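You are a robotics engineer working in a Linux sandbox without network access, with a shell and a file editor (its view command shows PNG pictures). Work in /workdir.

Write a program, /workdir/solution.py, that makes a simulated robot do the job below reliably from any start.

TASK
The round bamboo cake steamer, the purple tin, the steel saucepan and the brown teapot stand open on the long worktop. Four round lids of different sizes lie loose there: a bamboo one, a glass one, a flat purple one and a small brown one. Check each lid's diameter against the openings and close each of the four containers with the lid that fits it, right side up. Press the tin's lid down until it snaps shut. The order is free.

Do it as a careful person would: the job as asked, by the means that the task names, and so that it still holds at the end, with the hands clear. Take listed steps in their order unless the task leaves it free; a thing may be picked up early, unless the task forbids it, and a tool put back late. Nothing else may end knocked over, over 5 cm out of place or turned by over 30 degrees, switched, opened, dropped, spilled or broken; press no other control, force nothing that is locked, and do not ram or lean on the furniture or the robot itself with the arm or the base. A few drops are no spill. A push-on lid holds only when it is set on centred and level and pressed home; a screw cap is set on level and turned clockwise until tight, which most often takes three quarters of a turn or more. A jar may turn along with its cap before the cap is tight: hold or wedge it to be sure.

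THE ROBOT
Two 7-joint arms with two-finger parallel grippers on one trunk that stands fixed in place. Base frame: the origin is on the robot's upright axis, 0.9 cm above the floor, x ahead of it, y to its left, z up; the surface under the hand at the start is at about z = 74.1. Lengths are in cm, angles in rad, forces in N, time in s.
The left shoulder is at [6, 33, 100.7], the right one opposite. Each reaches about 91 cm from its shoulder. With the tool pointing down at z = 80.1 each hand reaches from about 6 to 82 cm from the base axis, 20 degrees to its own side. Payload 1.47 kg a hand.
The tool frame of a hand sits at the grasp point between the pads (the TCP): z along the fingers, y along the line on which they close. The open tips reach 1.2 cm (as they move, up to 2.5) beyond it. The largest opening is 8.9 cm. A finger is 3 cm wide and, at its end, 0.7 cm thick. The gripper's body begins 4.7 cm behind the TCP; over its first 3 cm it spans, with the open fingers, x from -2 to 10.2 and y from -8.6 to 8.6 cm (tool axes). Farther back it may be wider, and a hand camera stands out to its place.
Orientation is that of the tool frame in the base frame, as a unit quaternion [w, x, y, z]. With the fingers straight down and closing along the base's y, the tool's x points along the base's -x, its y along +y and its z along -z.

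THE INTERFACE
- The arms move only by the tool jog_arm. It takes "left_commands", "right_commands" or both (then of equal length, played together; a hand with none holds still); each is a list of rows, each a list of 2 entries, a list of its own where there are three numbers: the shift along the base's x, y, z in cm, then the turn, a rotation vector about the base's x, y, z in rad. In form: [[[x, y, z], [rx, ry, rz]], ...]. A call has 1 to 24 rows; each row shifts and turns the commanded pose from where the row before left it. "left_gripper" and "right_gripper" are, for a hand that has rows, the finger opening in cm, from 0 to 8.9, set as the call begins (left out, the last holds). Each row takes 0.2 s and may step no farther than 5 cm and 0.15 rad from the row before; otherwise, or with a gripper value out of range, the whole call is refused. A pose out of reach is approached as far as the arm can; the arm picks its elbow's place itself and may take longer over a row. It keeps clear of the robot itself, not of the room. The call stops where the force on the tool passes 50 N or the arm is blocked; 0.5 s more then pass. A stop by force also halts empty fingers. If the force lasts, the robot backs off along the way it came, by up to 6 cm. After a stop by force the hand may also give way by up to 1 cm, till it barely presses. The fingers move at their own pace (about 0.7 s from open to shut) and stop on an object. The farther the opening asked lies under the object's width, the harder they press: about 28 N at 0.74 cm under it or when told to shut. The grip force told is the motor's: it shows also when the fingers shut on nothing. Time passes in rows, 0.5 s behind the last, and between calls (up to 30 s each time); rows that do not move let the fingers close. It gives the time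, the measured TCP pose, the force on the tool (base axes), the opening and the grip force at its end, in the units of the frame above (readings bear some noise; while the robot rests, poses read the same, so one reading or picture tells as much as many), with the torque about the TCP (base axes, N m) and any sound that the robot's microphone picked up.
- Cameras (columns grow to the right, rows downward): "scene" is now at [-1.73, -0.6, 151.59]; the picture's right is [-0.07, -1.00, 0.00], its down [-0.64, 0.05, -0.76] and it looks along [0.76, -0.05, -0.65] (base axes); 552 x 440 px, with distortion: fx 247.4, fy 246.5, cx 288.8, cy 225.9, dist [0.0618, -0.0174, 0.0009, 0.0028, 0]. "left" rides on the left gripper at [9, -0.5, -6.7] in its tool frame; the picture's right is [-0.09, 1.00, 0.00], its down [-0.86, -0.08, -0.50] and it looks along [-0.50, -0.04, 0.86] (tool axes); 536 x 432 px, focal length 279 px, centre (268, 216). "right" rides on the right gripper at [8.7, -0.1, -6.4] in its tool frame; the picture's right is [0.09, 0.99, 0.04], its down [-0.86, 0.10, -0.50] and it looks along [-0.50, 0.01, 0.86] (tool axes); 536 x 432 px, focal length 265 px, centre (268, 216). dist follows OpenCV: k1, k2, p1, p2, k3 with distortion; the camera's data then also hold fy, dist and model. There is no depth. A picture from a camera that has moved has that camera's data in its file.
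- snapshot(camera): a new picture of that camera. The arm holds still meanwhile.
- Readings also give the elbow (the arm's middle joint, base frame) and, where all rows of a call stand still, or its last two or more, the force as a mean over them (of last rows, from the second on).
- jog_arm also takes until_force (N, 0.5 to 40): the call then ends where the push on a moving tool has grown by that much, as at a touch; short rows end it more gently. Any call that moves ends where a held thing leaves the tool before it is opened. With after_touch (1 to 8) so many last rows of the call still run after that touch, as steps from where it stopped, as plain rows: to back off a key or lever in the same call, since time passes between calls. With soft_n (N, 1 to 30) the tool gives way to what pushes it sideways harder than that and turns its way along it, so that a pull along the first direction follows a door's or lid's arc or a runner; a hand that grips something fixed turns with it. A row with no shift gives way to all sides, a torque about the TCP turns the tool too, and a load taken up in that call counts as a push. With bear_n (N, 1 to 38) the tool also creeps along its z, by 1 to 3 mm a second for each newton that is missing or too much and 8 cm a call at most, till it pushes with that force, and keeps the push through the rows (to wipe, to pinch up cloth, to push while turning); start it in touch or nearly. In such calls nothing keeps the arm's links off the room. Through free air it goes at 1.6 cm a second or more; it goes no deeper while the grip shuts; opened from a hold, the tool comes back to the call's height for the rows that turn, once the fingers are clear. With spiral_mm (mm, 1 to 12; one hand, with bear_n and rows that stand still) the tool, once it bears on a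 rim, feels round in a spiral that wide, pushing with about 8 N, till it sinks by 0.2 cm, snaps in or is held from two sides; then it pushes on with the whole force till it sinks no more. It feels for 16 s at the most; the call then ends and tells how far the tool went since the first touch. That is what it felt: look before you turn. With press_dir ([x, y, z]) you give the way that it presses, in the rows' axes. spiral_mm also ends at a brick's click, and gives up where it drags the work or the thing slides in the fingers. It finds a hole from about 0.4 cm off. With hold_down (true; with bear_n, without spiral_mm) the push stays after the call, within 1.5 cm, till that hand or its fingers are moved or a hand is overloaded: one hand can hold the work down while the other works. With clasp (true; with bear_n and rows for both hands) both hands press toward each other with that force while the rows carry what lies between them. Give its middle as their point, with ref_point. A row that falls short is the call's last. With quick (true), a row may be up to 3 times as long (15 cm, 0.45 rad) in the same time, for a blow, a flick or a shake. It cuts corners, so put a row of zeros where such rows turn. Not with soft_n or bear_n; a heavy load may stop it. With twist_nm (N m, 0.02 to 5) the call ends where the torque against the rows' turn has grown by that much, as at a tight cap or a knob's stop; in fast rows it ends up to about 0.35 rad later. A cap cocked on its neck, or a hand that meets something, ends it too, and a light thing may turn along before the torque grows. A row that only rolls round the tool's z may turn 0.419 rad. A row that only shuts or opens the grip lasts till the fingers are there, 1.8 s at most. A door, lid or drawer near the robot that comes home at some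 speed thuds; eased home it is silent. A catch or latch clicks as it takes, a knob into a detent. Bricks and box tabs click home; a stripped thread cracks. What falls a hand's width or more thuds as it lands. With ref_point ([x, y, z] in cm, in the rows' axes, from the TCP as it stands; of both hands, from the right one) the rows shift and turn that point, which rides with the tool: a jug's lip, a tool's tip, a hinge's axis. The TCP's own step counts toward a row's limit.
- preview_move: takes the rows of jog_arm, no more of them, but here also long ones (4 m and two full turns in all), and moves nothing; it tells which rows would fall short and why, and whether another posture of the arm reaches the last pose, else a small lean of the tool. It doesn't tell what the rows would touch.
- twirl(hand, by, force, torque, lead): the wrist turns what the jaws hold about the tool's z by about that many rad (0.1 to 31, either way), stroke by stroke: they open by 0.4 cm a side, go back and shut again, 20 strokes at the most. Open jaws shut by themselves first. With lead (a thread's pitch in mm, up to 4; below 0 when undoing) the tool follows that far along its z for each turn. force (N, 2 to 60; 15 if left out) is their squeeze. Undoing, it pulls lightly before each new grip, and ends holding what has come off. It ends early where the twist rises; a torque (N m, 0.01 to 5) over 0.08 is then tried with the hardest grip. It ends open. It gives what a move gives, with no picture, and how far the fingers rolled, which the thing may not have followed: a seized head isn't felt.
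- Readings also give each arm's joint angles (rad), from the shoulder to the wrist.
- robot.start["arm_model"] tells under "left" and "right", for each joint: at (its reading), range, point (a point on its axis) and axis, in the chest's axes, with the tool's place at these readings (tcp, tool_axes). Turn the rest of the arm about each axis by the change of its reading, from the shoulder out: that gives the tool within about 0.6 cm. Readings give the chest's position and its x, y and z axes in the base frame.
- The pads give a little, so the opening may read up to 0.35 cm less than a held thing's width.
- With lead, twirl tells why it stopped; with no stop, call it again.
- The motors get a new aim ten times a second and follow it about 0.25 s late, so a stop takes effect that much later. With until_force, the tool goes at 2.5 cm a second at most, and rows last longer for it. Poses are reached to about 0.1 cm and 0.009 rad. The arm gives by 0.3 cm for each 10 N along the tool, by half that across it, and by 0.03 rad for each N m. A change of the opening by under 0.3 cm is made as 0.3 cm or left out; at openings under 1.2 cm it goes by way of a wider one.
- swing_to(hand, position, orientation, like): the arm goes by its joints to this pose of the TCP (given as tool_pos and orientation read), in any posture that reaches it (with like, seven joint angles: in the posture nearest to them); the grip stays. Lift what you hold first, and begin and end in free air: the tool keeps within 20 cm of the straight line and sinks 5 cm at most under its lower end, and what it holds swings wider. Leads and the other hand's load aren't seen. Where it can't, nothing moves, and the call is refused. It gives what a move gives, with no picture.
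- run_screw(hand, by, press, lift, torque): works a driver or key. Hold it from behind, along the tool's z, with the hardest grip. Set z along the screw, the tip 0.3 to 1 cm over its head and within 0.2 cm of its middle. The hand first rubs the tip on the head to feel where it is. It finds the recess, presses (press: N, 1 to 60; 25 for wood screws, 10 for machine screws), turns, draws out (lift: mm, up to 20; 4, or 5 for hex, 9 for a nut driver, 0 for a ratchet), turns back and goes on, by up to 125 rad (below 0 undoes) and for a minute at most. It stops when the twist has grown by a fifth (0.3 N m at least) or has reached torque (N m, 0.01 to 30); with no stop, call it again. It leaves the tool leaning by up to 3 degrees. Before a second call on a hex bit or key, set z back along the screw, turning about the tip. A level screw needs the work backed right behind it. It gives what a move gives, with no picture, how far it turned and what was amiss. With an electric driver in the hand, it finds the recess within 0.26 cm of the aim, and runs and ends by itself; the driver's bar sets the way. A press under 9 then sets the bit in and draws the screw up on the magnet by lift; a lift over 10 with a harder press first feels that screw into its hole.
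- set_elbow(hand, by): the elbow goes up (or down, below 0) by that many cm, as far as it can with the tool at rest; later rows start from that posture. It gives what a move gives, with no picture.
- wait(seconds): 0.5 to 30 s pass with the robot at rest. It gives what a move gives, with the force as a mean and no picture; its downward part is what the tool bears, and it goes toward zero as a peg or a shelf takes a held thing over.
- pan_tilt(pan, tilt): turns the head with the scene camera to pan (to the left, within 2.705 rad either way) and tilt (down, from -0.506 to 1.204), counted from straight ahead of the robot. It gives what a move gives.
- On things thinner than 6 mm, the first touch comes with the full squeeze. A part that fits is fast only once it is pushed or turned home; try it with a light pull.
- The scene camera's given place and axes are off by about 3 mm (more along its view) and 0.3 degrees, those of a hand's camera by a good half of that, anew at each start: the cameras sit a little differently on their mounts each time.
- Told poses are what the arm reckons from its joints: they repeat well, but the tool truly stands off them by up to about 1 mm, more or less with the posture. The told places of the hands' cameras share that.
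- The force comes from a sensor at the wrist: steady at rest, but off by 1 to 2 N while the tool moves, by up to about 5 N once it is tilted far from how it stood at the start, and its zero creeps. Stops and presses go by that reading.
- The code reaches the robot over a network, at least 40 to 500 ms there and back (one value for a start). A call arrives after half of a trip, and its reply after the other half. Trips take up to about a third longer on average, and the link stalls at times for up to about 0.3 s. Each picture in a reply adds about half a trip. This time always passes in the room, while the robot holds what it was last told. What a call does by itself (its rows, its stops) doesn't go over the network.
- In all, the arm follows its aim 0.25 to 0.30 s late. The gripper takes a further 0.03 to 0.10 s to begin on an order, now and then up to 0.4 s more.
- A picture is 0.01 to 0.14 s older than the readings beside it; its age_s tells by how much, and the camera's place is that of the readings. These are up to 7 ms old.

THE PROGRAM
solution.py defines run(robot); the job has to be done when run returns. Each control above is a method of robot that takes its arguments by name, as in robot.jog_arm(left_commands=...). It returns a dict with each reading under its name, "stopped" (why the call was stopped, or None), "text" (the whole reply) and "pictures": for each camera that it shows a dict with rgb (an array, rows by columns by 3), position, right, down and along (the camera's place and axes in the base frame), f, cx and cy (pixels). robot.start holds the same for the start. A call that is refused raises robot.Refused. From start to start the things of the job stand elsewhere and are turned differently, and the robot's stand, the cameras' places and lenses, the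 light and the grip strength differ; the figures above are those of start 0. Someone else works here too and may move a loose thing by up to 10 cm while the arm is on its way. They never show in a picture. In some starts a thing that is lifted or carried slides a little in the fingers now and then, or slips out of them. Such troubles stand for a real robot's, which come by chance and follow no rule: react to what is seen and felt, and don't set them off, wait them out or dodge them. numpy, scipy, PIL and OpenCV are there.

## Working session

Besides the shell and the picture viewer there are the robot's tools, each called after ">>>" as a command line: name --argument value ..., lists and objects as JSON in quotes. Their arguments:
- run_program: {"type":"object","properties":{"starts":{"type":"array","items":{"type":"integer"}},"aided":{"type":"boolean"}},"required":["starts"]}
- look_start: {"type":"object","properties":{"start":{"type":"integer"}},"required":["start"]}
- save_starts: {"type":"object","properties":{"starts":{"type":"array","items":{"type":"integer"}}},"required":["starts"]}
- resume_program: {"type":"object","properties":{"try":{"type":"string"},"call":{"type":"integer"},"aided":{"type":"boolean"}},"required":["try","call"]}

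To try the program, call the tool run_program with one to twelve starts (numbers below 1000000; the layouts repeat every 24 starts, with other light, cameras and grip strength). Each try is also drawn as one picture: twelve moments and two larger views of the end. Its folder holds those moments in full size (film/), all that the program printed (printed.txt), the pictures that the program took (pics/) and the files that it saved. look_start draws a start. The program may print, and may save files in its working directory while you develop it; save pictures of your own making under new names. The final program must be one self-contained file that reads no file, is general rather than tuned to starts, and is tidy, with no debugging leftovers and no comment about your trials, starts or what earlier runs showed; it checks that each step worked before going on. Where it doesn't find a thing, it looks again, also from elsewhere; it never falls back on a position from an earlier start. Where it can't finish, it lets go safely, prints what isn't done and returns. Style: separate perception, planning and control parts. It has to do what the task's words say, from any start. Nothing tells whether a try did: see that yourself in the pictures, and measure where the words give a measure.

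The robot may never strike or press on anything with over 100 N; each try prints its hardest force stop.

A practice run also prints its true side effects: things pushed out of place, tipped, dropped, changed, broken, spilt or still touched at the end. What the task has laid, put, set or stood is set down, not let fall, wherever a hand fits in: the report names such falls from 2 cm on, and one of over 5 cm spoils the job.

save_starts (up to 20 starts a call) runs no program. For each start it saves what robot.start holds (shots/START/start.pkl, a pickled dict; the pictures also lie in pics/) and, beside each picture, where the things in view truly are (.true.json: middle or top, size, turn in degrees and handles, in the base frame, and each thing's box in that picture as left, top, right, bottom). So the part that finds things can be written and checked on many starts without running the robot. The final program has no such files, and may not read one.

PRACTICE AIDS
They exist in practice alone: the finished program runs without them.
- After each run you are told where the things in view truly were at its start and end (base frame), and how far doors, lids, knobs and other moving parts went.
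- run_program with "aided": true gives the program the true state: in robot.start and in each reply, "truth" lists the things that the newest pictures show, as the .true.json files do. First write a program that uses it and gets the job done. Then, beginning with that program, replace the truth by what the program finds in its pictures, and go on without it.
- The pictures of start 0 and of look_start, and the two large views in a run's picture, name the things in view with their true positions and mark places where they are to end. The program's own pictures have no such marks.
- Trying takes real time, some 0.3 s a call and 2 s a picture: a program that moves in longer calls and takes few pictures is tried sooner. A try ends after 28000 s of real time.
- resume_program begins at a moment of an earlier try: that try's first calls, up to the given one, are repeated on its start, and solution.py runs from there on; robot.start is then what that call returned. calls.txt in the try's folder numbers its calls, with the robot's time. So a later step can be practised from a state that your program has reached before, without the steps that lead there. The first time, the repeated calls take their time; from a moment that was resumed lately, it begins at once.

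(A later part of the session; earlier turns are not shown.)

```bash
cd /workdir && ls && cat build.sh && grep -n "FAINTEST_EDGE" -r src && grep -n "def is_seated" -A25 src/*.py
```

```text
base.py
build.sh
d48.pkl
d48.py
ds.py
e1.py
e2.py
e3.py
e48.py
final_v1.py
final_v2.py
final_v3.py
fk.py
ik.py
lay.py
lg.sh
mont.py
o1
o2
o3
pics
polar.py
pv.py
runs
rz.py
shots
sl.py
solution.py
src
src_v1
start0
t1.py
t10.py
t11.py
t12.py
t13.py
t14.py
t15.py
t16.py
t17.py
t18.py
t19.py
t2.py
t20.py
t21.py
t22.py
t23.py
t24.py
t25.py
t26.py
t27.py
t3.py
t4.py
t48.py
t4b.py
t5.py
t6.py
t7.py
t8.py
t9.py
tru.py
v
v122.png
v48.png
#!/bin/sh
cd /workdir/src; cat [1-6]0_*.py "$@" > ../solution.py; cd /tmp; python -c "exec(open('/workdir/solution.py').read())" && wc -l /workdir/solution.py
src/30_perception.py:3:FAINTEST_EDGE = 0.008   # the change of colour in a pixel, where white is 1
src/30_perception.py:145:        return self.in_view & (peaks[best] > FAINTEST_EDGE), steps[best[1]] + between / 4
src/30_perception.py:167:        edginess = gaussian_filter1d(trace.strength ** 2 / (trace.strength ** 2 + 9 * FAINTEST_EDGE ** 2),
src/30_perception.py:330:    edges, later_edges = (np.dstack(view.gradients)[in_view] / FAINTEST_EDGE for view in (before, after))
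src/60_job.py:213:    def is_seated(self, lid, container):
src/60_job.py-214-        """Look closely whether the lid lies level in its seat."""
src/60_job.py-215-        hand, views = nearer_hand(lid), []
src/60_job.py-216-        for pose in inspection_poses(hand, lid):
src/60_job.py-217-            self.travel({hand: pose.at_height(max(pose.position[2], self.travel_z))})
src/60_job.py-218-            views.append(self.arms.view(hand))
src/60_job.py-219-        seen = find(lid, views, NEARBY, lean=ASKEW)
src/60_job.py-220-        if not seen:
src/60_job.py-221-            raise StepFailed("the lid does not show on its container")
src/60_job.py-222-        self.worktop.follow(seen)
src/60_job.py-223-        return seen.skew < 0.27 and seen.foot[2] < lid.seated_on(container).foot[2] + 0.6
src/60_job.py-224-
src/60_job.py-225-    def press_shut(self, lid):
src/60_job.py-226-        """Press on the lid's middle, and tell whether it has been heard to snap."""
src/60_job.py-227-        hand = nearer_hand(lid)
src/60_job.py-228-        pose = reaching(hand, lid.centre + 5.0 * UP, 10 * DEG)
src/60_job.py-229-        self.travel({hand: pose}, opening=0.0)
src/60_job.py-230-        seen = find(lid, [self.arms.view(hand)])
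src/60_job.py-231-        if not seen or level_distance(seen.centre, lid.centre) > 0.8:
src/60_job.py-232-            raise StepFailed("the lid is not where it was seen")
src/60_job.py-233-        self.arms.descend({hand: pose.placing(lowest_tip(0.0), seen.centre + 1.5 * UP)})
src/60_job.py-234-        self.arms.press_till_snap(hand)
src/60_job.py-235-        return self.arms.snap_heard
src/60_job.py-236-
src/60_job.py-237-    def close(self, kind, missing):
src/60_job.py-238-        """Make one attempt at closing this container."""
--
src/debug.py:67:def is_seated(s,l,c):
src/debug.py-68-    r=_seated(s,l,c); l=s.worktop[l.kind]
src/debug.py-69-    log('CHECK',l.kind.name,r,'lean %.1f'%(np.hypot(*l.lean)/DEG),'dz %.2f'%(l.foot[2]-l.seated_on(c).foot[2]),'true',_C(l.kind)-_C(c.kind),_T.get(_NAME[l.kind],{}).get('tilt'))
src/debug.py-70-    return r
src/debug.py-71-Job.is_seated=is_seated
src/debug.py-72-_init=Job.__init__
src/debug.py-73-def __init__(s,r): _init(s,r); _S['job']=s
src/debug.py-74-Job.__init__=__init__
src/debug.py-75-_run=run
src/debug.py-76-def run(robot):
src/debug.py-77-    _S['rng']=np.random.default_rng(int(robot.start['pictures']['left']['f']*10))
src/debug.py-78-    try: _run(_R(robot))
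src/debug.py-79-    except Exception: log(traceback.format_exc()); builtins.print('CRASH',traceback.format_exc()[-300:])
src/debug.py-80-    finally: pickle.dump(_META,open('meta.pkl','wb')); _LOG.close()
```

```bash
cd /workdir && cat src/10_head.py src/20_things.py src/30_perception.py
```

```text
"""Close a steamer, a tin, a saucepan and a teapot with the lids that fit them.

Everything is found as circles in the camera pictures. Lids with a handle or knob
are carried by one hand; the flat lid is clasped between both and then pressed home.
Lengths are in cm, angles in rad and forces in N, in the robot's base frame.
"""
from collections import Counter
from contextlib import suppress
from dataclasses import dataclass, replace
from functools import cached_property
from itertools import count, product

import cv2
import numpy as np
from scipy.ndimage import gaussian_filter1d, maximum_filter1d
from scipy.optimize import linear_sum_assignment
from scipy.spatial.transform import Rotation

DEG = np.pi / 180
UP = np.array([0.0, 0.0, 1.0])
HANDS = ("left", "right")
SIDE = {"left": 1.0, "right": -1.0}


class StepFailed(Exception):
    """A step did not have the effect that it should have had."""


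def heading(angle):
    """The level unit vector at this angle from straight ahead."""
    return np.array([np.cos(angle), np.sin(angle), 0.0])


def level(vector):
    """The vector without its vertical part."""
    return np.array([vector[0], vector[1], 0.0])


def level_distance(a, b):
    return float(np.hypot(a[0] - b[0], a[1] - b[1]))


# ------------------------------------------------------------------ the robot's shape

CAMERA_AHEAD = np.diag([1.0, -1.0, -1.0])    # fingers down, hand camera on the far side
HALF_FINGER = 1.5
FINGER_THICKNESS = 0.7
WIDE_OPEN = 8.9
SHOULDER = {hand: np.array([6.0, 33.0 * SIDE[hand], 100.7]) for hand in HANDS}
WRIST = np.array([-7.6, 0.0, -24.7])         # in the tool frame, with the last joint in its middle


@dataclass(frozen=True)
class Pose:
    """A hand's TCP: the fingers lean by tilt toward the heading yaw, and by roll to its left."""
    position: np.ndarray
    yaw: float
    tilt: float
    roll: float = 0.0

    @staticmethod
    def from_reading(position, quaternion):
        return Pose.from_axes(position, Rotation.from_quat([*quaternion[1:], quaternion[0]]).as_matrix())

    @staticmethod
    def from_axes(position, axes):
        yaw, roll, pitch = Rotation.from_matrix(axes @ CAMERA_AHEAD).as_euler("ZXY")
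        return Pose(np.array(position, float), yaw, -pitch, roll)

    @property
    def axes(self):
        return Rotation.from_euler("ZXY", [self.yaw, self.roll, -self.tilt]).as_matrix() @ CAMERA_AHEAD

    def shifted(self, shift):
        return replace(self, position=self.position + shift)

    def at_height(self, z):
        return self.shifted((z - self.position[2]) * UP)

    def toward(self, other, share):
        """The pose that lies this share of the way to the other one."""
        mine = (self.position, self.yaw, self.tilt, self.roll)
        theirs = (other.position, other.yaw, other.tilt, other.roll)
        return Pose(*(a + share * (b - a) for a, b in zip(mine, theirs)))

    def to_base(self, points):
        return np.asarray(points) @ self.axes.T + self.position

    def to_tool(self, points):
        return (np.asarray(points) - self.position) @ self.axes

    def placing(self, tool_point, place):
        """This pose, shifted so that a point given in the tool frame lies at the place."""
        return self.shifted(place - self.to_base(tool_point))


def tip_length(opening):
    """How far the finger tips reach beyond the TCP: they swing on links 5.5 cm long."""
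    return np.sqrt(5.5 ** 2 - (opening / 2 - 0.9) ** 2) - 3.0


def lowest_tip(opening):
    """The point, in the tool frame, between the lower corners of a leaning hand's tips."""
    return np.array([-HALF_FINGER, 0.0, tip_length(opening)])


def hand_balls(opening):
    """Fingers, linkage, body and camera as balls (x, y, z, radius) in the tool frame."""
    tip, half = tip_length(opening), opening / 2
    balls = [(9.0, 0, -7.6, 2.6), (6.0, 0, -10.5, 2.0)]
    balls += [(0, 0, z, 4.4) for z in (-14.0, -18.0, -22.0, -26.0)]
    for side in (-1, 1):
        balls += [(x, side * (half + 0.4), tip - back, 0.8) for x in (-0.8, 0.8) for back in (0.7, 1.9, 3.1)]
        balls += [(0, side * (half + 1.0), tip - 2.6, 1.0), (0, side * (half + 1.3), tip - 4.4, 1.4),
                  (0, side * (half + 2.5), tip - 6.2, 1.7), (0, side * (half / 2 + 3.0), tip / 2 - 7.7, 1.8),
                  (0, side * (half / 2 + 1.4), tip / 2 - 6.3, 1.6), (0, side * 2.4, -10.5, 3.6)]
    return np.array(balls)


def joint_axes(model, angles):
    """An arm's joint axes at these angles: a point on each, from the shoulder, and their directions."""
    points, axes = np.array(model["point"], float), np.array(model["axis"], float)
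    for i, change in enumerate(np.subtract(angles, model["at"])):
        turn = Rotation.from_rotvec(change * axes[i])
        points[i:], axes[i:] = turn.apply(points[i:] - points[i]) + points[i], turn.apply(axes[i:])
    return points - points[0], axes


def arm_balls(hand, model, angles):
    """An arm's links as balls in the base frame: their centres and their radii."""
    points, axes = joint_axes(model, angles)
    elbow, wrist = points[3], points[5]
    elbow_out, forearm_back, wrist_out = SIDE[hand] * axes[3:6]
    links = [(-8 * axes[1], 8 * axes[1], 7.0),
             (points[0], points[2], 7.5),
             (elbow - 2 * elbow_out, elbow + 8 * elbow_out, 7.5),
             (elbow + 6 * elbow_out, wrist + 32 * forearm_back + 4 * elbow_out, 6.0),
             (wrist + 36 * forearm_back, wrist + 13 * forearm_back, 5.5),
             (wrist + 15 * forearm_back + wrist_out, wrist + 5 * forearm_back + 7 * wrist_out, 4.8),
             (wrist - 3.5 * wrist_out, wrist + 7.5 * wrist_out, 5.7)]
    centres = np.vstack([np.linspace(start, end, 7) for start, end, _ in links])
    return SHOULDER[hand] + centres, np.repeat([radius for _, _, radius in links], 7)


def stretch(hand, pose):
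    """How far the wrist is from the shoulder, at best, with the hand at this pose."""
    fingers = pose.axes[:, 2]
    offset = pose.position + WRIST[2] * fingers - SHOULDER[hand]
    along = offset @ fingers
    return np.hypot(along, np.linalg.norm(offset - along * fingers) + WRIST[0])


def bearing(hand, place):
    """The heading from the hand's shoulder to the place."""
    offset = place - SHOULDER[hand]
    return np.arctan2(offset[1], offset[0])


# ------------------------------------------------------------------ the things

AROUND = np.linspace(0, 2 * np.pi, 120, endpoint=False)

# Tints: weights of red, green and blue.
LIGHT = (0.33, 0.34, 0.33)
DARK = (-0.33, -0.34, -0.33)
YELLOW = (0.9, 0.4, -1.0)
ORANGE = (1.1, 0.0, -0.45)
UNLIT_CLAY = (-1.0, -0.3, 0.3)
PALE = (0.0, 1.0, 0.0)
VIOLET = (0.4, -1.3, 1.2)

# Colours: the ranges of hue (degrees), saturation and brightness.
BAMBOO = ((12, 80), (0.15, 1.0), (0.1, 9.0))
BROWN = ((0, 50), (0.2, 1.0), (0.2, 9.0))
PURPLE = ((215, 360), (0.1, 1.0), (0.0, 9.0))
STEEL = ((0, 360), (0.0, 0.32), (0.0, 9.0))


@dataclass(frozen=True)
class Ring:
    """A circle round a thing's axis that shows in pictures."""
    radius: float
    height: float
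    tint: tuple = None      # ends at the ring on the way outward; without one, any change of colour counts
    line: bool = False      # the tint shows as a thin line instead
    walled: bool = False    # a wall of the same colour lies under it, so that only its far side shows
    on_knob: bool = False


@dataclass(frozen=True)
class Paint:
    """A circle round a thing's axis on which it has its typical colour."""
    radius: float
    height: float
    colour: tuple
    on_wall: bool = False


@dataclass(frozen=True)
class Handle:
    """A lid's knob or loop, and how the fingers stand when they close on it."""
    width: float
    opening: float
    tip_height: float       # the tips go this low unless they touch the lid before
    tip_behind: float       # their lower corners stand this far short of the lid's axis
    is_loop: bool = False


@dataclass(frozen=True)
class Kind:
    """The usual shape of a thing. Its first ring is a lid's edge or a container's rim."""
    name: str
    rings: tuple
    paint: Paint
    body: tuple             # radius and height
    arms: tuple = ()        # spout and handle, as upright cylinders: distance, radius, bottom, top
    lip: float = 0.0        # how far a seated lid reaches below the rim
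    slant: float = 0.0      # a lid that can jar when it meets its seat flat is set on edge first, at this angle
    handle: Handle = None
    snaps: bool = False

    @property
    def opening(self):
        """How far the fingers are open as they come to a lid of this kind."""
        return self.handle.opening if self.handle else 0.0


STEAMER = Kind("steamer", (Ring(10.03, 7.05, YELLOW, walled=True), Ring(9.17, 7.05, DARK)),
               Paint(9.5, 7.05, BAMBOO), body=(10.1, 7.1))
SAUCEPAN = Kind("saucepan", (Ring(8.95, 9.2, LIGHT),), Paint(6.5, 9.2, STEEL), body=(9.0, 9.3))
TEAPOT = Kind("teapot", (Ring(3.85, 11.6, UNLIT_CLAY),), Paint(5.0, 10.5, BROWN), body=(7.0, 11.7),
              arms=((8.0, 1.8, 3.5, 10.5), (10.0, 1.4, 4.5, 11.0), (12.0, 1.1, 6.0, 12.0)))
TIN = Kind("tin", (Ring(5.79, 16.75, LIGHT, line=True),), Paint(5.9, 13.0, PURPLE, on_wall=True), body=(5.9, 16.8))
BAMBOO_LID = Kind("bamboo lid", (Ring(10.03, 3.0, YELLOW, walled=True),), Paint(6.0, 3.7, BAMBOO),
                  body=(10.1, 4.0), lip=0.7, handle=Handle(0.8, 3.5, 3.4, 0.6, is_loop=True))
GLASS_LID = Kind("glass lid", (Ring(8.97, 1.0), Ring(8.12, 1.4), Ring(7.86, 1.05, DARK)), Paint(8.5, 1.2, STEEL),
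                 body=(9.0, 3.0), lip=0.5, handle=Handle(4.05, 6.0, 3.3, 1.0))
BROWN_LID = Kind("brown lid", (Ring(4.3, 0.9), Ring(0.82, 3.67, ORANGE, on_knob=True)), Paint(3.0, 1.7, BROWN),
                 body=(4.3, 3.0), lip=0.8, slant=2 * DEG, handle=Handle(1.95, 3.5, 1.3, 0.55))
PURPLE_LID = Kind("purple lid", (Ring(6.39, 1.1, VIOLET, walled=True), Ring(5.62, 1.2, PALE)),
                  Paint(6.0, 1.2, PURPLE), body=(6.4, 1.2), lip=0.75, snaps=True)
CONTAINERS = (STEAMER, SAUCEPAN, TEAPOT, TIN)
LIDS = (PURPLE_LID, BROWN_LID, BAMBOO_LID, GLASS_LID)


@dataclass(frozen=True)
class Thing:
    """A thing as it was seen."""
    kind: Kind
    centre: np.ndarray      # of its first ring
    scale: float = 1.0      # its size against the usual one
    lean: tuple = (0.0, 0.0)
    turn: float = 0.0       # the heading of its loop, or of its spout and handle
    support: float = 0.0    # the share of its rings, where in view, that showed as edges
    cover: float = 0.0      # the share of the way round on which they did

    @property
    def radius(self):
        return self.scale * self.kind.rings[0].radius

    @property
    def foot(self):
        return self.centre - self.scale * self.kind.rings[0].height * UP

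    @property
    def skew(self):
        """How far its lean lifts its first ring on one side."""
        return self.radius * np.hypot(*self.lean)

    def shifted(self, shift):
        return replace(self, centre=self.centre + shift)

    def standing_at(self, foot):
        return replace(self.shifted(foot - self.foot), lean=(0.0, 0.0))

    def seated_on(self, container):
        return self.standing_at(container.centre - self.scale * self.kind.lip * UP)

    def circle(self, radius, height):
        """Points of a circle round its axis; radius and height are those at the usual size."""
        around = radius * np.column_stack([np.cos(AROUND), np.sin(AROUND)])
        rise = height - self.kind.rings[0].height
        lean = np.asarray(self.lean)
        return self.centre + self.scale * np.column_stack([around + rise * lean, rise - around @ lean])

    def hull(self, margin):
        """Points round its body, from the foot up to the first ring."""
        radius = self.kind.body[0] + margin
        return np.vstack([self.circle(radius, height) for height in (self.kind.lip / 2, self.kind.rings[0].height)])


# ------------------------------------------------------------------ perception

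FAINTEST_EDGE = 0.008   # the change of colour in a pixel, where white is 1
MOUNT_ERROR = {"left": 0.2, "right": 0.2, "scene": 0.7}    # how far off a camera may see a place
EDGE_ERROR = 2.0        # pixels; generous, since the errors of neighbouring edge points go together
LEAST_SUPPORT = 0.45
LOOP_TOP = 5.05
WORKTOP_MIDDLE = np.array([60.0, 0.0, 75.0])    # roughly: where the first search is centred
ANYWHERE = 70.0
NEARBY = 13.0           # somewhat farther than someone else moves a thing
MOST_CHANGE = 0.45      # shadows and reflections alter a thing's picture by less than this
ASKEW = 0.05            # about how far a lid may lean in the fingers or on a rim


class View:
    """A picture, the camera that took it, and which parts of it are hidden by the robot."""

    def __init__(self, camera, picture):
        self.camera = camera
        self.position = np.array(picture["position"], float)
        self.axes = np.array([picture[axis] for axis in ("right", "down", "along")], float)
        self.focal = np.array([picture["f"], picture.get("fy", picture["f"])], float)
        self.middle = np.array([picture["cx"], picture["cy"]], float) - 0.5
        self.distortion = np.array(picture.get("dist", np.zeros(5)), float)
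        rgb = np.asarray(picture["rgb"], np.float32)
        self.colours = cv2.GaussianBlur(rgb / max(np.percentile(rgb, 99), 1.0), (0, 0), 0.7).astype(np.float32)
        self.clear = np.ones(rgb.shape[:2], np.float32)

    def _bend(self, flat):
        """Apply the lens's distortion."""
        if not self.distortion.any():
            return flat
        k1, k2, p1, p2, k3 = self.distortion
        x, y = np.moveaxis(flat, -1, 0)
        r2 = np.minimum(x * x + y * y, 3.0)
        radial = 1 + r2 * (k1 + r2 * (k2 + r2 * k3))
        return np.stack([x * radial + 2 * p1 * x * y + p2 * (r2 + 2 * x * x),
                         y * radial + 2 * p2 * x * y + p1 * (r2 + 2 * y * y)], -1)

    def project(self, points):
        local = (np.asarray(points) - self.position) @ self.axes.T
        return self._bend(local[..., :2] / np.maximum(local[..., 2:], 0.1)) * self.focal + self.middle

    def pixels_per_cm(self, point):
        return self.focal[0] / max(np.linalg.norm(point - self.position), 5.0)

    def facing(self, circle):
        """How squarely an upright wall along this circle faces the camera, from -1 to 1."""
        sights = self.position - circle
        return (sights[:, 0] * np.cos(AROUND) + sights[:, 1] * np.sin(AROUND)) / np.linalg.norm(sights, axis=1)

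    def rays(self, pixels):
        """Unit vectors along which these pixels look."""
        flat = bent = (pixels - self.middle) / self.focal
        for _ in range(4):
            flat = flat + bent - self._bend(flat)
        rays = np.column_stack([flat, np.ones(len(flat))]) @ self.axes
        return rays / np.linalg.norm(rays, axis=1, keepdims=True)

    def on_level(self, rays, z):
        """Where these rays meet the level plane at this height."""
        return self.position + rays * (z - self.position[2]) / np.minimum(rays[:, 2:], -0.01)
< truncated lines 354-425 >
...h spoke."""
        return np.sum((self._pixels(thing) - self.pixels) * self.outward, axis=1)

    @cached_property
    def edge(self):
        """Which spokes cross an edge, and how far out."""
        before, here, after = self.strength[:, :-2], self.strength[:, 1:-1], self.strength[:, 2:]
        steps = self.steps[1:-1]
        peaks = here * ((here >= before) & (here > after) & (np.abs(steps) <= self.reach))
        best = (np.arange(len(peaks)), np.argmax(peaks * np.exp(-(steps / self.reach) ** 2), axis=1))
        between = (after[best] - before[best]) / np.maximum(2 * here[best] - before[best] - after[best], 1e-9)
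        return self.in_view & (peaks[best] > FAINTEST_EDGE), steps[best[1]] + between / 4

    def misses(self, thing):
        found, places = self.edge
        return (self.crossings(thing) - places)[found]

    def hits(self, thing):
        found, places = self.edge
        return found & (np.abs(self.crossings(thing) - places) < 0.8)


def align(view, thing, leeway, growth):
    """The thing, shifted and sized within these limits so that its rings meet the most edges in the view."""
    grid = np.mgrid[-8:9, -8:9, -4:5].reshape(3, -1).T
    cell = leeway / 8

    def changed(cells):
        return replace(thing, centre=thing.centre + cell * level(cells), scale=thing.scale + growth * cells[2] / 4)

    scores = -0.02 * np.sum(grid ** 2, axis=1)
    for ring in thing.kind.rings:
        trace = Trace(view, thing, ring, 1.5 * leeway + growth * thing.radius)
        edginess = gaussian_filter1d(trace.strength ** 2 / (trace.strength ** 2 + 9 * FAINTEST_EDGE ** 2),
                                     0.5 + cell * view.pixels_per_cm(thing.centre), axis=1)
        crossings = grid @ np.array([trace.crossings(changed(unit)) for unit in np.eye(3)])
        columns = np.clip(np.round(2 * (crossings - trace.steps[0])), 0, len(trace.steps) - 1).astype(int)
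        scores += edginess[np.arange(len(edginess)), columns].sum(axis=1)
    return changed(grid[np.argmax(scores)])


def fit(guess, views, leeway=0.8, height=0.5, size=0.002, lean=0.0):
    """Fit a thing's rings to the views. Height, size and lean tell how unsure the guess is of these.

    Each camera may see the thing in a slightly different place; the result lies between them.
    """
    cameras = sorted({view.camera for view in views})
    mounts = np.repeat([MOUNT_ERROR[camera] for camera in cameras], 3) * (len(cameras) > 1)
    spreads = np.array([5.0, 5.0, height, size, lean, lean, *mounts])
    unknowns = np.flatnonzero(spreads)

    def placed(state, camera=None):
        change = state * spreads
        shift = change[6:].reshape(-1, 3)[cameras.index(camera)] if camera else 0.0
        return replace(guess, centre=guess.centre + change[:3] + shift, scale=guess.scale + change[3],
                       lean=tuple(change[4:6]))

    def misses(state):
        things = {camera: placed(state, camera) for camera in cameras}
        return np.concatenate([trace.misses(things[trace.view.camera]) for trace in traces])

    state = np.zeros(len(spreads))
    expected = [align(view, guess, leeway, 2 * np.hypot(size, height / np.linalg.norm(guess.centre - view.position)))
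                for view in views]
    widest = 0.15 + lean * guess.radius
    for share, tolerance in ((1.0, 2.0), (0.7, 1.2), (0.4, 0.8), (0.0, 0.6)):
        traces = [Trace(view, thing, ring, share * widest)
                  for view, thing in zip(views, expected) for ring in guess.kind.rings]
        for _ in range(2):
            miss = misses(state)
            slopes = np.column_stack([(misses(state + 1e-3 * unit) - miss) / 1e-3
                                      for unit in np.eye(len(state))[unknowns]])
            step = np.zeros(len(unknowns))
            for slack in tolerance * np.array([4, 2, 1, 1]):
                weighted = slopes.T / (1 + ((miss + slopes @ step) / slack) ** 2) / EDGE_ERROR ** 2
                step = -np.linalg.solve(weighted @ slopes + np.eye(len(step)), weighted @ miss + state[unknowns])
            state[unknowns] += step
        expected = [placed(state, view.camera) for view in views]
    hits = np.array([trace.hits(placed(state, trace.view.camera)) for trace in traces])
    weights = np.array([trace.ring.radius for trace in traces])
    in_view = max(weights @ [trace.in_view.sum() for trace in traces], 1.0)
    return replace(placed(state), support=weights @ hits.sum(axis=1) / in_view, cover=hits.any(axis=0).mean())


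def votes_for_centre(guess, views, bins):
    """How much edge curves round each cell near the guess as its first ring would."""
    votes = np.zeros((len(bins) - 1, len(bins) - 1))
    for view in views:
        rays, next_rays = view.edges
        points = view.on_level(rays, guess.centre[2])
        along = view.on_level(next_rays, guess.centre[2]) - points
        lengths = np.linalg.norm(along, axis=1) + 1e-9
        for side in (-1, 1):
            offsets = points + side * guess.radius * np.cross(along, UP) / lengths[:, None] - guess.centre
            votes += np.histogram2d(offsets[:, 0], offsets[:, 1], bins, weights=np.minimum(lengths, 0.3))[0]
    return cv2.GaussianBlur(votes, (0, 0), 1.3) - cv2.GaussianBlur(votes, (0, 0), 4.0)


def likely_places(guess, views, distance, height, size):
    """The likeliest places for the thing within this distance of the guess."""
    bins = np.arange(-distance, distance + 0.1, 0.5)
    variants = [replace(guess.shifted(rise * UP), scale=guess.scale + growth)
                for rise in ((-height, 0, height) if height > 0.5 else (0,))
                for growth in ((-size, 0, size) if size > 0.01 else (0,))]
    votes = np.array([votes_for_centre(variant, views, bins) for variant in variants])
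    most = votes.max(axis=0)
    peaks = np.argwhere((most > 0) & (most == cv2.dilate(most, np.ones((9, 9)))))
    peaks = peaks[np.argsort(-most[tuple(peaks.T)])[:5]]
    return [variants[np.argmax(votes[:, i, j])].shifted(level(bins[[i, j]] + 0.25)) for i, j in peaks]


def has_its_colour(thing, views):
    """False if the views show a colour there that the thing does not have."""
    paint = thing.kind.paint
    circle = thing.circle(paint.radius, paint.height)
    colours = []
    for view in views:
        pixels = view.project(circle)
        colours.extend(view.colours_at(pixels)[view.shows(pixels) & (not paint.on_wall or view.facing(circle) > 0.2)])
    if len(colours) < 15:
        return True
    shades = cv2.cvtColor(np.array([colours]), cv2.COLOR_RGB2HSV)[0]
    least, most = np.transpose(paint.colour)
    return np.all((least <= shades) & (shades <= most), axis=1).mean() > 0.35


def find(guess, views, distance=0.0, height=0.4, size=0.002, lean=0.0, cover=0.4):
    """The thing as the views show it, at the guess or within this distance of it, or else None."""
    def confirmed(place):
        thing = fit(place, views, 0.8, height, size, lean)
        if (thing.support > LEAST_SUPPORT and thing.cover > cover and has_its_colour(thing, views)
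                and abs(thing.foot[2] - guess.foot[2]) < 0.5 + 1.5 * height
                and abs(thing.scale - guess.scale) < 0.01 + 2 * size):
            return thing
        return None

    unmoved = confirmed(guess)
    if not distance or (unmoved and unmoved.support > 0.7):
        return unmoved
    things = [unmoved, *map(confirmed, likely_places(guess, views, distance, height, size))]
    return max(filter(None, things), key=lambda thing: thing.support * thing.cover, default=None)


def find_held(lid, views):
    """The lid as it now sits in the fingers, or else None.

    A container's outline can pass for its edge, so it counts as unmoved unless it has clearly slid down or tilted.
    """
    bare = replace(lid, kind=replace(lid.kind, rings=tuple(ring for ring in lid.kind.rings if not ring.on_knob)))
    seen = find(bare, views, height=0.5, lean=ASKEW, cover=0.25)
    if not seen or seen.skew < 0.2:
        seen = find(bare, views, height=0.3, cover=0.25)
    unmoved = fit(bare, views, leeway=0.1, height=0.05)
    has_slid = seen and seen.support > unmoved.support + 0.1 and seen.centre[2] < lid.centre[2] + 0.2
    if not has_slid and unmoved.support > 0.55 and unmoved.cover > 0.25:
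        seen = unmoved
    return seen and replace(seen, kind=lid.kind)


def arms_turn(thing, views):
    """The heading in which a teapot's spout and handle stand out from it."""
    orange, seen = np.zeros((2, len(AROUND)))
    for view in views:
        for distance, _, bottom, top in thing.kind.arms:
            for height in np.linspace(bottom + 1, top - 1, 4):
                pixels = view.project(thing.circle(distance, height))
                red, _, blue = view.colours_at(pixels).T
                orange += view.shows(pixels) * np.clip((red - blue) / (red + blue + 0.05), 0.1, 0.3)
                seen += view.shows(pixels)
    both_ends = np.prod(((orange + 0.2) / (seen + 1)).reshape(2, -1), axis=0)
    return AROUND[np.argmax(gaussian_filter1d(both_ends, 1, mode="wrap")
                            - gaussian_filter1d(both_ends, 6, mode="wrap"))]


def loop_turn(lid, view):
    """The heading of a lid's loop: the way along which the two edges of a plain strip run."""
    turns = np.arange(0, 180) * DEG
    along, across = np.mgrid[-1.7:1.71:0.1, -0.6:0.61:0.05]
    scores = []
    for turn in turns:
        strip = (along[..., None] * heading(turn) + across[..., None] * heading(turn + np.pi / 2)
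                 + (LOOP_TOP - 0.15 * along[..., None] ** 2) * UP)
        light = view.colours_at(view.project(lid.foot + lid.scale * strip)) @ LIGHT
        edges = np.abs(np.diff(light, axis=1).mean(axis=0))
        roughness = np.abs(np.diff(light[:, 7:-7], axis=0)).mean()
        scores.append(np.sqrt(edges[:8].max() * edges[-8:].max()) - roughness)
    return turns[np.argmax(gaussian_filter1d(scores, 2.0, mode="wrap"))]


def change_at(thing, before, after):
    """The share of the thing's edges that have changed between two views from one place."""
    region = np.zeros_like(before.clear)
    cv2.fillConvexPoly(region, before.outline(thing.hull(1.0)), 1.0)
    in_view = region * cv2.erode(before.clear * after.clear, np.ones((3, 3))) > 0.9
    if in_view.sum() <= 0.15 * region.sum():
        return 0.0
    edges, later_edges = (np.dstack(view.gradients)[in_view] / FAINTEST_EDGE for view in (before, after))
    old, new, difference = (np.sum(each ** 2, axis=1) for each in (edges, later_edges, edges - later_edges))
    return np.average(np.minimum(difference / (old + new + 6), 1), weights=np.clip(old, 1e-6, 100))


def with_turn(thing, views):
    """The thing with the heading of its loop or spout, if it has one, taken from the views."""
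    if thing.kind.arms:
        return replace(thing, turn=arms_turn(thing, views))
    if thing.kind.handle and thing.kind.handle.is_loop:
        loop = thing.circle(2.0, LOOP_TOP)
        best = max(views, key=lambda view: view.shows(view.project(loop)).mean() ** 4 * view.pixels_per_cm(loop[0]))
        return replace(thing, turn=loop_turn(thing, best))
    return thing


class Worktop:
    """Keeps track of where the things are."""

    def __init__(self):
        self.things = {}
        self.middle = WORKTOP_MIDDLE

    def __getitem__(self, kind):
        return self.things[kind]

    def note(self, thing):
        self.things[thing.kind] = thing

    def among(self, kinds):
        return [self[kind] for kind in kinds if kind in self.things]

    def others(self, kind):
        return [thing for thing in self.things.values() if thing.kind != kind]

    def beneath(self, kind):
        """The container on or over which this lid is, if any."""
        lid = self.things.get(kind)
        if kind in LIDS and lid and lid.foot[2] > self.middle[2] + 5.0:
            return next((container for container in self.among(CONTAINERS)
                         if level_distance(container.centre, lid.centre) < container.radius), None)
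        return None

    def looseness(self, kind):
        """About how far this thing may lean."""
        return ASKEW if self.beneath(kind) else 0.0

    def uncovered(self):
        """All kinds of things but the containers whose rims lie under a lid."""
        covered = [container.kind for container in map(self.beneath, LIDS) if container]
        return [kind for kind in LIDS + CONTAINERS if kind not in covered]

    def follow(self, thing):
        """Note a thing's new place. A lid that has gone far at its height has gone with its container."""
        container, shift = self.beneath(thing.kind), thing.centre - self[thing.kind].centre
        if container and abs(shift[2]) < 1.5 and np.linalg.norm(shift) > 3.0:
            self.note(container.shifted(level(shift)))
        self.note(thing)

    def note_release(self, lid):
        """Expect a lid that has left the hands on whatever was under it."""
        self.note(lid)
        container = self.beneath(lid.kind)
        z = lid.seated_on(container).foot[2] if container else self.middle[2]
        self.note(lid.standing_at(level(lid.foot) + z * UP))

    def search(self, views):
        """Look for everything all over the views, and tell which kinds were not found."""
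        missing = [kind for kind in LIDS if not self.search_for(kind, views)]
        return missing + [kind for kind in CONTAINERS if kind in self.uncovered() and not self.search_for(kind, views)]

    def search_for(self, kind, views):
        if kind in self.things:
            thing = next(filter(None, self._searches(self[kind], views)), None)
            if thing:
                self.follow(with_turn(thing, views))
        else:
            guess = Thing(kind, np.zeros(3)).standing_at(self.middle)
            thing = find(guess, views, ANYWHERE, height=0.5 if len(self.things) > 2 else 1.2, size=0.04, cover=0.6)
            if thing:
                self.note(with_turn(thing, views))
                feet = [other.foot[2] for other in self.things.values() if not self.beneath(other.kind)]
                self.middle = level(self.middle) + np.median(feet) * UP
        return thing is not None

    def _searches(self, known, views):
        """Look for a known thing near its last place, then all over the worktop, and for a lid on the containers."""
        yield find(known, views, NEARBY, lean=self.looseness(known.kind), cover=0.55)
        yield find(known.standing_at(self.middle), views, ANYWHERE, cover=0.55)
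        for container in self.among(CONTAINERS) if known.kind in LIDS else ():
            if container.kind in self.uncovered() and not find(container, views, cover=0.55):
                yield find(known.seated_on(container), views, container.radius, height=0.6, lean=ASKEW, cover=0.55)

    def moved(self, before, now):
        """The kinds of things whose places look different in these two views from the head."""
        return [kind for kind, thing in self.things.items() if change_at(thing, before, now) > MOST_CHANGE]
```

```bash
cd /workdir && sed -n 56,132p src/30_perception.py; cat src/60_job.py
```

```text
            flat = flat + bent - self._bend(flat)
        rays = np.column_stack([flat, np.ones(len(flat))]) @ self.axes
        return rays / np.linalg.norm(rays, axis=1, keepdims=True)

    def on_level(self, rays, z):
        """Where these rays meet the level plane at this height."""
        return self.position + rays * (z - self.position[2]) / np.minimum(rays[:, 2:], -0.01)

    def outline(self, points):
        return cv2.convexHull(np.clip(self.project(points), -1e4, 1e4).round().astype(np.int32))

    def hide_balls(self, centres, radii):
        rows, columns = self.clear.shape
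        grid = np.mgrid[1.5:rows:4, 1.5:columns:4][::-1]
        offsets = centres - self.position
        tangents = np.sum(offsets ** 2, axis=1) - (radii + MOUNT_ERROR[self.camera]) ** 2
        outside = tangents > 0
        hit = self.rays(grid.reshape(2, -1).T) @ offsets[outside].T > np.sqrt(tangents[outside])
        free = ~hit.any(axis=1).reshape(grid.shape[1:])
        self.clear *= cv2.resize(free.astype(np.float32), (columns, rows))

    def hide_thing(self, thing):
        cv2.fillConvexPoly(self.clear, self.outline(thing.hull(0.35)), 0.0)

    def colours_at(self, pixels):
        return self._read(self.colours, pixels).reshape(*pixels.shape[:-1], 3)

    def shows(self, pixels):
        return self._read(self.clear, pixels).reshape(pixels.shape[:-1]) > 0.9

    @staticmethod
    def _read(layer, pixels):
        return cv2.remap(layer, pixels.reshape(len(pixels), -1, 2).astype(np.float32), None, cv2.INTER_LINEAR)

    @cached_property
    def gradients(self):
        return [cv2.Scharr(self.colours, -1, *order, scale=1 / 32) for order in ((1, 0), (0, 1))]

    @cached_property
    def edges(self):
        """The rays through the pixels on edges, and the rays one pixel farther along each edge."""
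        dx, dy = self.gradients
        grain = max(np.median(np.hypot(dx, dy).max(axis=2)), 0.003)
        thin = cv2.Canny(*((d / grain * 100).astype(np.int16) for d in (dx, dy)), 200, 350, L2gradient=True)
        rows, columns = np.nonzero((thin > 0) & (self.clear > 0.9))
        cos2, sin2 = (cv2.GaussianBlur(part.sum(axis=2), (0, 0), 1.5)[rows, columns]
                      for part in (dx * dx - dy * dy, 2 * dx * dy))
        across = np.arctan2(sin2, cos2) / 2
        pixels = np.column_stack([columns, rows])
        return self.rays(pixels), self.rays(pixels + np.column_stack([-np.sin(across), np.cos(across)]))


class Trace:
    """What one view shows along short spokes across one ring of a thing: the edge points near it."""

    def __init__(self, view, thing, ring, leeway):
        self.view, self.ring = view, ring
        self.pixels = self._pixels(thing)
        tangents = np.roll(self.pixels, -1, axis=0) - np.roll(self.pixels, 1, axis=0)
        self.outward = tangents[:, ::-1] * [-1, 1] / (np.linalg.norm(tangents, axis=1, keepdims=True) + 1e-9)
        self.reach = max(leeway * view.pixels_per_cm(thing.centre), 2.0)
        self.steps = np.arange(-np.ceil(self.reach) - 3, np.ceil(self.reach) + 3.1, 0.5)
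        spokes = self.pixels[:, None] + self.steps[:, None] * self.outward[:, None]
        self.in_view = view.shows(spokes[:, np.abs(self.steps) <= 2]).all(axis=1)
        if ring.walled:
            self.in_view &= view.facing(thing.circle(ring.radius, ring.height)) < 0.0
        colours = gaussian_filter1d(view.colours_at(spokes), 0.7, axis=0, mode="wrap")
        if ring.line:
            change = -8 * gaussian_filter1d(colours, 2.0, axis=1, order=2, mode="nearest", truncate=6)
        else:
            change = -2 * gaussian_filter1d(colours, 1.4, axis=1, order=1, mode="nearest")
        strength = change @ ring.tint if ring.tint else np.sqrt(np.mean(change ** 2, axis=2))
        self.strength = np.maximum(strength, 0) * view.shows(spokes)

    def _pixels(self, thing):
        return self.view.project(thing.circle(self.ring.radius, self.ring.height))

# ------------------------------------------------------------------ the job

ATTEMPTS = 10


class Job:
    """Closes the containers one by one, checking each step and trying again where one fails."""

    def __init__(self, robot):
        self.arms = Arms(robot)
        self.worktop = Worktop()
        self.overview = None        # the head's view at the last survey
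        self.doubted_places = []
        self.hold = None
        self.resting_places = {}    # where each lid last lay on the worktop
        self.covered = set()        # containers into whose seat the lid was felt to go
        self.closed = set()

    @property
    def travel_z(self):
        return self.worktop.middle[2] + TRAVEL_HEIGHT

    def obstacles(self, lid):
        return cylinders(self.worktop.others(lid.kind))

    def travel(self, goals, opening=WIDE_OPEN):
        """Take these hands to their poses, and any other hand out of the way."""
        for hand in HANDS:
            if hand not in goals and np.linalg.norm(self.arms.pose(hand).position - PARKED[hand].position) > 2.0:
                self.arms.travel({hand: PARKED[hand]}, self.travel_z)
                self.arms.unwind_upper_arm(hand)
        self.arms.travel(goals, self.travel_z, opening)

    def travel_over(self, grasp, lid):
        self.travel({hand: pose.at_height(self.travel_z) for hand, pose in grasp.poses(lid).items()}, lid.kind.opening)
        if not lid.kind.handle:
            for hand in HANDS:
                self.arms.unwind_forearm(hand)

    def survey(self):
        """Look for all things, from one place after another till none is missing. Tell which are."""
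        earlier, missing = [], LIDS + CONTAINERS
        for lookout in LOOKOUTS:
            self.travel(lookout)
            for hand in HANDS:
                self.arms.unwind_upper_arm(hand)
            *views, self.overview = (self.arms.view(camera) for camera in (*HANDS, "scene"))
            if earlier or self.worktop.things:
                missing = self.worktop.search([*earlier, *views, self.overview])
            if not missing:
                break
            earlier = views
        self.covered -= set(self.worktop.uncovered())
        self.closed &= self.covered
        return missing

    def view_past_lid(self, camera):
        view = self.arms.view(camera)
        if self.hold:
            view.hide_thing(self.hold.lid)
        return view

    def expect_unmoved(self, kinds=LIDS + CONTAINERS):
        """Fail if such a thing seems to have moved, unless it has seemed so before and then stood where it was."""
        for kind in self.worktop.moved(self.overview, self.view_past_lid("scene")):
            place = self.worktop[kind].centre
            if kind in kinds and all(level_distance(place, doubted) > 1.0 for doubted in self.doubted_places):
                self.doubted_places.append(place)
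                raise StepFailed(f"the {kind.name} seems to have been moved")

    def look_at(self, thing, hands, views):
        """Add the hands' views to the earlier ones, and tell how they all show the thing."""
        self.expect_unmoved()
        fresh, lean = [self.arms.view(hand) for hand in hands], self.worktop.looseness(thing.kind)
        seen = find(thing, fresh, NEARBY, lean=lean, cover=0.3)
        if not seen or level_distance(seen.centre, thing.centre) > (0.6 if views else 2.0):
            raise StepFailed(f"the {thing.kind.name} is not where it was seen")
        views += fresh
        return find(seen, views, size=0.005, lean=lean, cover=0.3) or seen

    def measure_rim(self, grasp, lid, container):
        """Measure the container from where the lid will be set down, so that the camera's own error drops out."""
        grasp, views = grasp.turned_to(container), []
        self.travel_over(grasp, lid.seated_on(container))
        container = self.look_at(container, grasp.hands, views)
        self.arms.descend(grasp.poses(lid.seated_on(container), LIFT))
        return self.look_at(container, grasp.hands, views)

    def approach(self, grasp, lid):
        """Come down to just above the lid in stages, measuring it better at each."""
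        views = []
        if lid.kind.handle:
            self.travel_over(grasp, lid)
            lid = with_turn(self.look_at(lid, grasp.hands, views), views)
        self.arms.descend(grasp.aligned(lid).poses(lid, 7.0))
        lid = with_turn(self.look_at(lid, grasp.hands, views), views)
        grasp = grasp.aligned(lid)
        if grasp.room(lid, self.obstacles(lid)) < -0.3:
            raise StepFailed("there is no room for the hand")
        self.arms.descend(grasp.poses(lid, 3.0))
        return grasp, self.look_at(lid, grasp.hands, views)

    def check_hold(self):
        """Feel and look how the lid sits in the hands. Tell whether it showed."""
        hold = self.hold
        self.arms.settle()
        if not hold.is_held():
            raise StepFailed("the lid has slipped out")
        lid = find_held(hold.lid, [self.arms.view(hand) for hand in hold.hands])
        if lid:
            hold.note(lid)
        return lid is not None

    def pick_up(self, grasp, lid):
        """Take the lid, draw it out from under anything that overhangs it, and lift it a little."""
        grasp, lid = self.approach(grasp, lid)
        on_worktop = not self.worktop.beneath(lid.kind)
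        self.overview.hide_thing(lid)
        self.hold = hold = (Pinch if lid.kind.handle else Clasp)(self.arms, grasp, lid)
        hold.take(on_worktop)
        self.expect_unmoved()
        hold.carry_to(lid.foot + 0.8 * UP, 0.6)
        if on_worktop:
            aside = way_out(lid, self.obstacles(lid))
            self.resting_places[lid.kind] = lid = lid.shifted(aside)
            if aside.any():
                hold.carry_to(lid.foot + min(0.8 + 0.3 * np.linalg.norm(aside), 1.8) * UP, 1.0)
        hold.carry_to(lid.foot + LIFT * UP, 0.6)
        if not self.check_hold() or hold.lid.foot[2] < lid.foot[2] + LIFT - 0.7:
            raise StepFailed("the lid does not hang properly in the fingers")
        hold.straighten()

    def set_into_seat(self, container):
        """Lower the lid till it is felt to rest at the depth of its seat, trying beside that place if it rides high."""
        hold, slant = self.hold, self.hold.lid.kind.slant
        seat = hold.lid.seated_on(container).foot + slant * container.radius * UP
        for nudge, allowance in SEAT_TRIES:
            self.expect_unmoved([container.kind])
            self.check_hold()
            hold.straighten()
            hold.roll(slant)
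            hold.carry_to(seat + nudge + 1.5 * UP, 0.7)
            hold.carry_to(seat + nudge + 1.3 * UP, 0.2)
            touched = hold.carry_to(seat + nudge - 0.9 * UP, CREEP, until_force=SET_DOWN)
            if hold.lid.foot[2] > seat[2] + allowance:
                self.check_hold()       # it may only have slid down in the fingers
            if touched and hold.lid.foot[2] + hold.lid.skew < seat[2] + allowance:
                self.expect_unmoved([container.kind])
                return
            hold.carry_to(seat + LIFT * UP, 0.6)
            hold.roll(-slant)
        raise StepFailed("the lid does not go into its seat")

    def let_go(self):
        hold, self.hold = self.hold, None
        self.worktop.note_release(hold.lid)
        hold.let_go()

    def put_on(self, lid, container):
        grasp = choose_grasp(lid, container, self.obstacles(lid))
        container = self.measure_rim(grasp, lid, container)
        self.worktop.note(container)
        if not lid.kind.handle:
            _, top_of_slope = route(grasp, lid, container, self.obstacles(lid))[-2]
            self.arms.descend(grasp.poses(top_of_slope))
            self.expect_unmoved()
        self.pick_up(grasp, lid)
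        self.arms.snap_heard = False
        *way_up, end = route(self.hold.grasp, self.resting_places[lid.kind], container, self.obstacles(lid))
        for station in way_up:
            self.hold.go_to(*station)
        self.check_hold()
        self.hold.straighten()
        self.expect_unmoved()
        self.hold.go_to(*end)
        if self.hold.carry_to(lid.seated_on(container).foot + LIFT * UP, 1.0, until_force=BUMP):
            raise StepFailed("the lid met something above its seat")
        self.set_into_seat(container)
        self.let_go()
        self.covered.add(container.kind)

    def follow_moves(self):
        """With a lid in the hands, look for what has left its place. Tell whether all of that was found."""
        views = [self.view_past_lid(camera) for camera in (*HANDS, "scene")]
        return all([self.worktop.search_for(kind, views) for kind in self.worktop.moved(self.overview, views[-1])])

    def set_down(self):
        """Lower the held lid till something bears it."""
        foot = level(self.hold.lid.foot) + (self.worktop.middle[2] - 0.7) * UP
        self.hold.carry_to(foot, CREEP, until_force=TOUCH)

    def carry_back(self):
        """Take the held lid back over the nearest free place to where it lay."""
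        hold = self.hold
        rest = self.resting_places[hold.lid.kind]
        if not self.follow_moves():
            for place in (hold.lid.foot, rest.foot):
                hold.carry_to(level(place) + (self.obstacles(rest)[:, 3].max() + HEADROOM) * UP)
            self.follow_moves()
        obstacles = self.obstacles(rest)
        for station in reversed(route(*free_place(hold.grasp, rest, obstacles), hold.lid, obstacles)):
            hold.go_to(*station)

    def take_off(self, lid):
        """Lay a lid that has not come to rest properly on a container back on the worktop."""
        grasp = choose_grasp(lid, self.resting_places[lid.kind], self.obstacles(lid))
        self.travel_over(grasp, lid)
        self.pick_up(grasp, lid)
        self.carry_back()
        self.set_down()
        self.let_go()

    def is_seated(self, lid, container):
        """Look closely whether the lid lies level in its seat."""
        hand, views = nearer_hand(lid), []
        for pose in inspection_poses(hand, lid):
            self.travel({hand: pose.at_height(max(pose.position[2], self.travel_z))})
            views.append(self.arms.view(hand))
        seen = find(lid, views, NEARBY, lean=ASKEW)
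        if not seen:
            raise StepFailed("the lid does not show on its container")
        self.worktop.follow(seen)
        return seen.skew < 0.27 and seen.foot[2] < lid.seated_on(container).foot[2] + 0.6

    def press_shut(self, lid):
        """Press on the lid's middle, and tell whether it has been heard to snap."""
        hand = nearer_hand(lid)
        pose = reaching(hand, lid.centre + 5.0 * UP, 10 * DEG)
        self.travel({hand: pose}, opening=0.0)
        seen = find(lid, [self.arms.view(hand)])
        if not seen or level_distance(seen.centre, lid.centre) > 0.8:
            raise StepFailed("the lid is not where it was seen")
        self.arms.descend({hand: pose.placing(lowest_tip(0.0), seen.centre + 1.5 * UP)})
        self.arms.press_till_snap(hand)
        return self.arms.snap_heard

    def close(self, kind, missing):
        """Make one attempt at closing this container."""
        worktop = self.worktop
        lid = match_lids(worktop.among(LIDS), worktop.among(CONTAINERS)).get(kind)
        if not lid or (kind not in self.covered and {kind, lid.kind} & set(missing)):
            raise StepFailed("it or a lid that fits it is not to be seen")
        if kind not in self.covered and worktop.beneath(lid.kind):
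            self.take_off(lid)
            return
        if kind not in self.covered:
            self.put_on(lid, worktop[kind])
        seated = self.is_seated(worktop[lid.kind], worktop[kind])
        if lid.kind.snaps:
            seated = self.arms.snap_heard or (seated and self.press_shut(worktop[lid.kind]))
        if not seated:
            self.covered.remove(kind)
            raise StepFailed("the lid is not home in its seat")
        self.closed.add(kind)
        print(f"The {kind.name} ({2 * worktop[kind].radius:.1f} cm) is closed "
              f"with the {lid.kind.name} ({2 * lid.radius:.1f} cm).")

    def recover(self):
        """Set a lid that is still in the hands down, let go and lift the hands clear."""
        for step in (self.carry_back, self.set_down) if self.hold and self.hold.lifted else ():
            with suppress(StepFailed):
                if self.hold.is_held():
                    step()
        with suppress(StepFailed):
            if self.hold:
                self.let_go()
        with suppress(StepFailed):
            self.arms.rise(HANDS, self.travel_z)

    def do(self):
        """Work till a last survey shows every container closed, or the attempts are used up."""
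        attempts = Counter()
        for _ in range(ATTEMPTS * len(CONTAINERS) + 1):
            try:
                missing = self.survey()
                pending = [kind for kind in CONTAINERS if kind not in self.closed and attempts[kind] < ATTEMPTS]
                if not pending:
                    return
                kind = min(pending, key=lambda each: attempts[each] // 3)
                attempts[kind] += 1
                print(f"Closing the {kind.name}.")
                self.close(kind, missing)
            except StepFailed as failure:
                print(f"That did not work: {failure}.")
                self.recover()


def run(robot):
    job = Job(robot)
    try:
        job.arms.face_worktop()
    except StepFailed as failure:
        print(f"The robot cannot turn to the worktop: {failure}.")
    else:
        job.do()
    still_open = [kind.name for kind in CONTAINERS if kind not in job.closed]
    print(f"Not done: closing the {', the '.join(still_open)}." if still_open else "All four containers are closed.")
```

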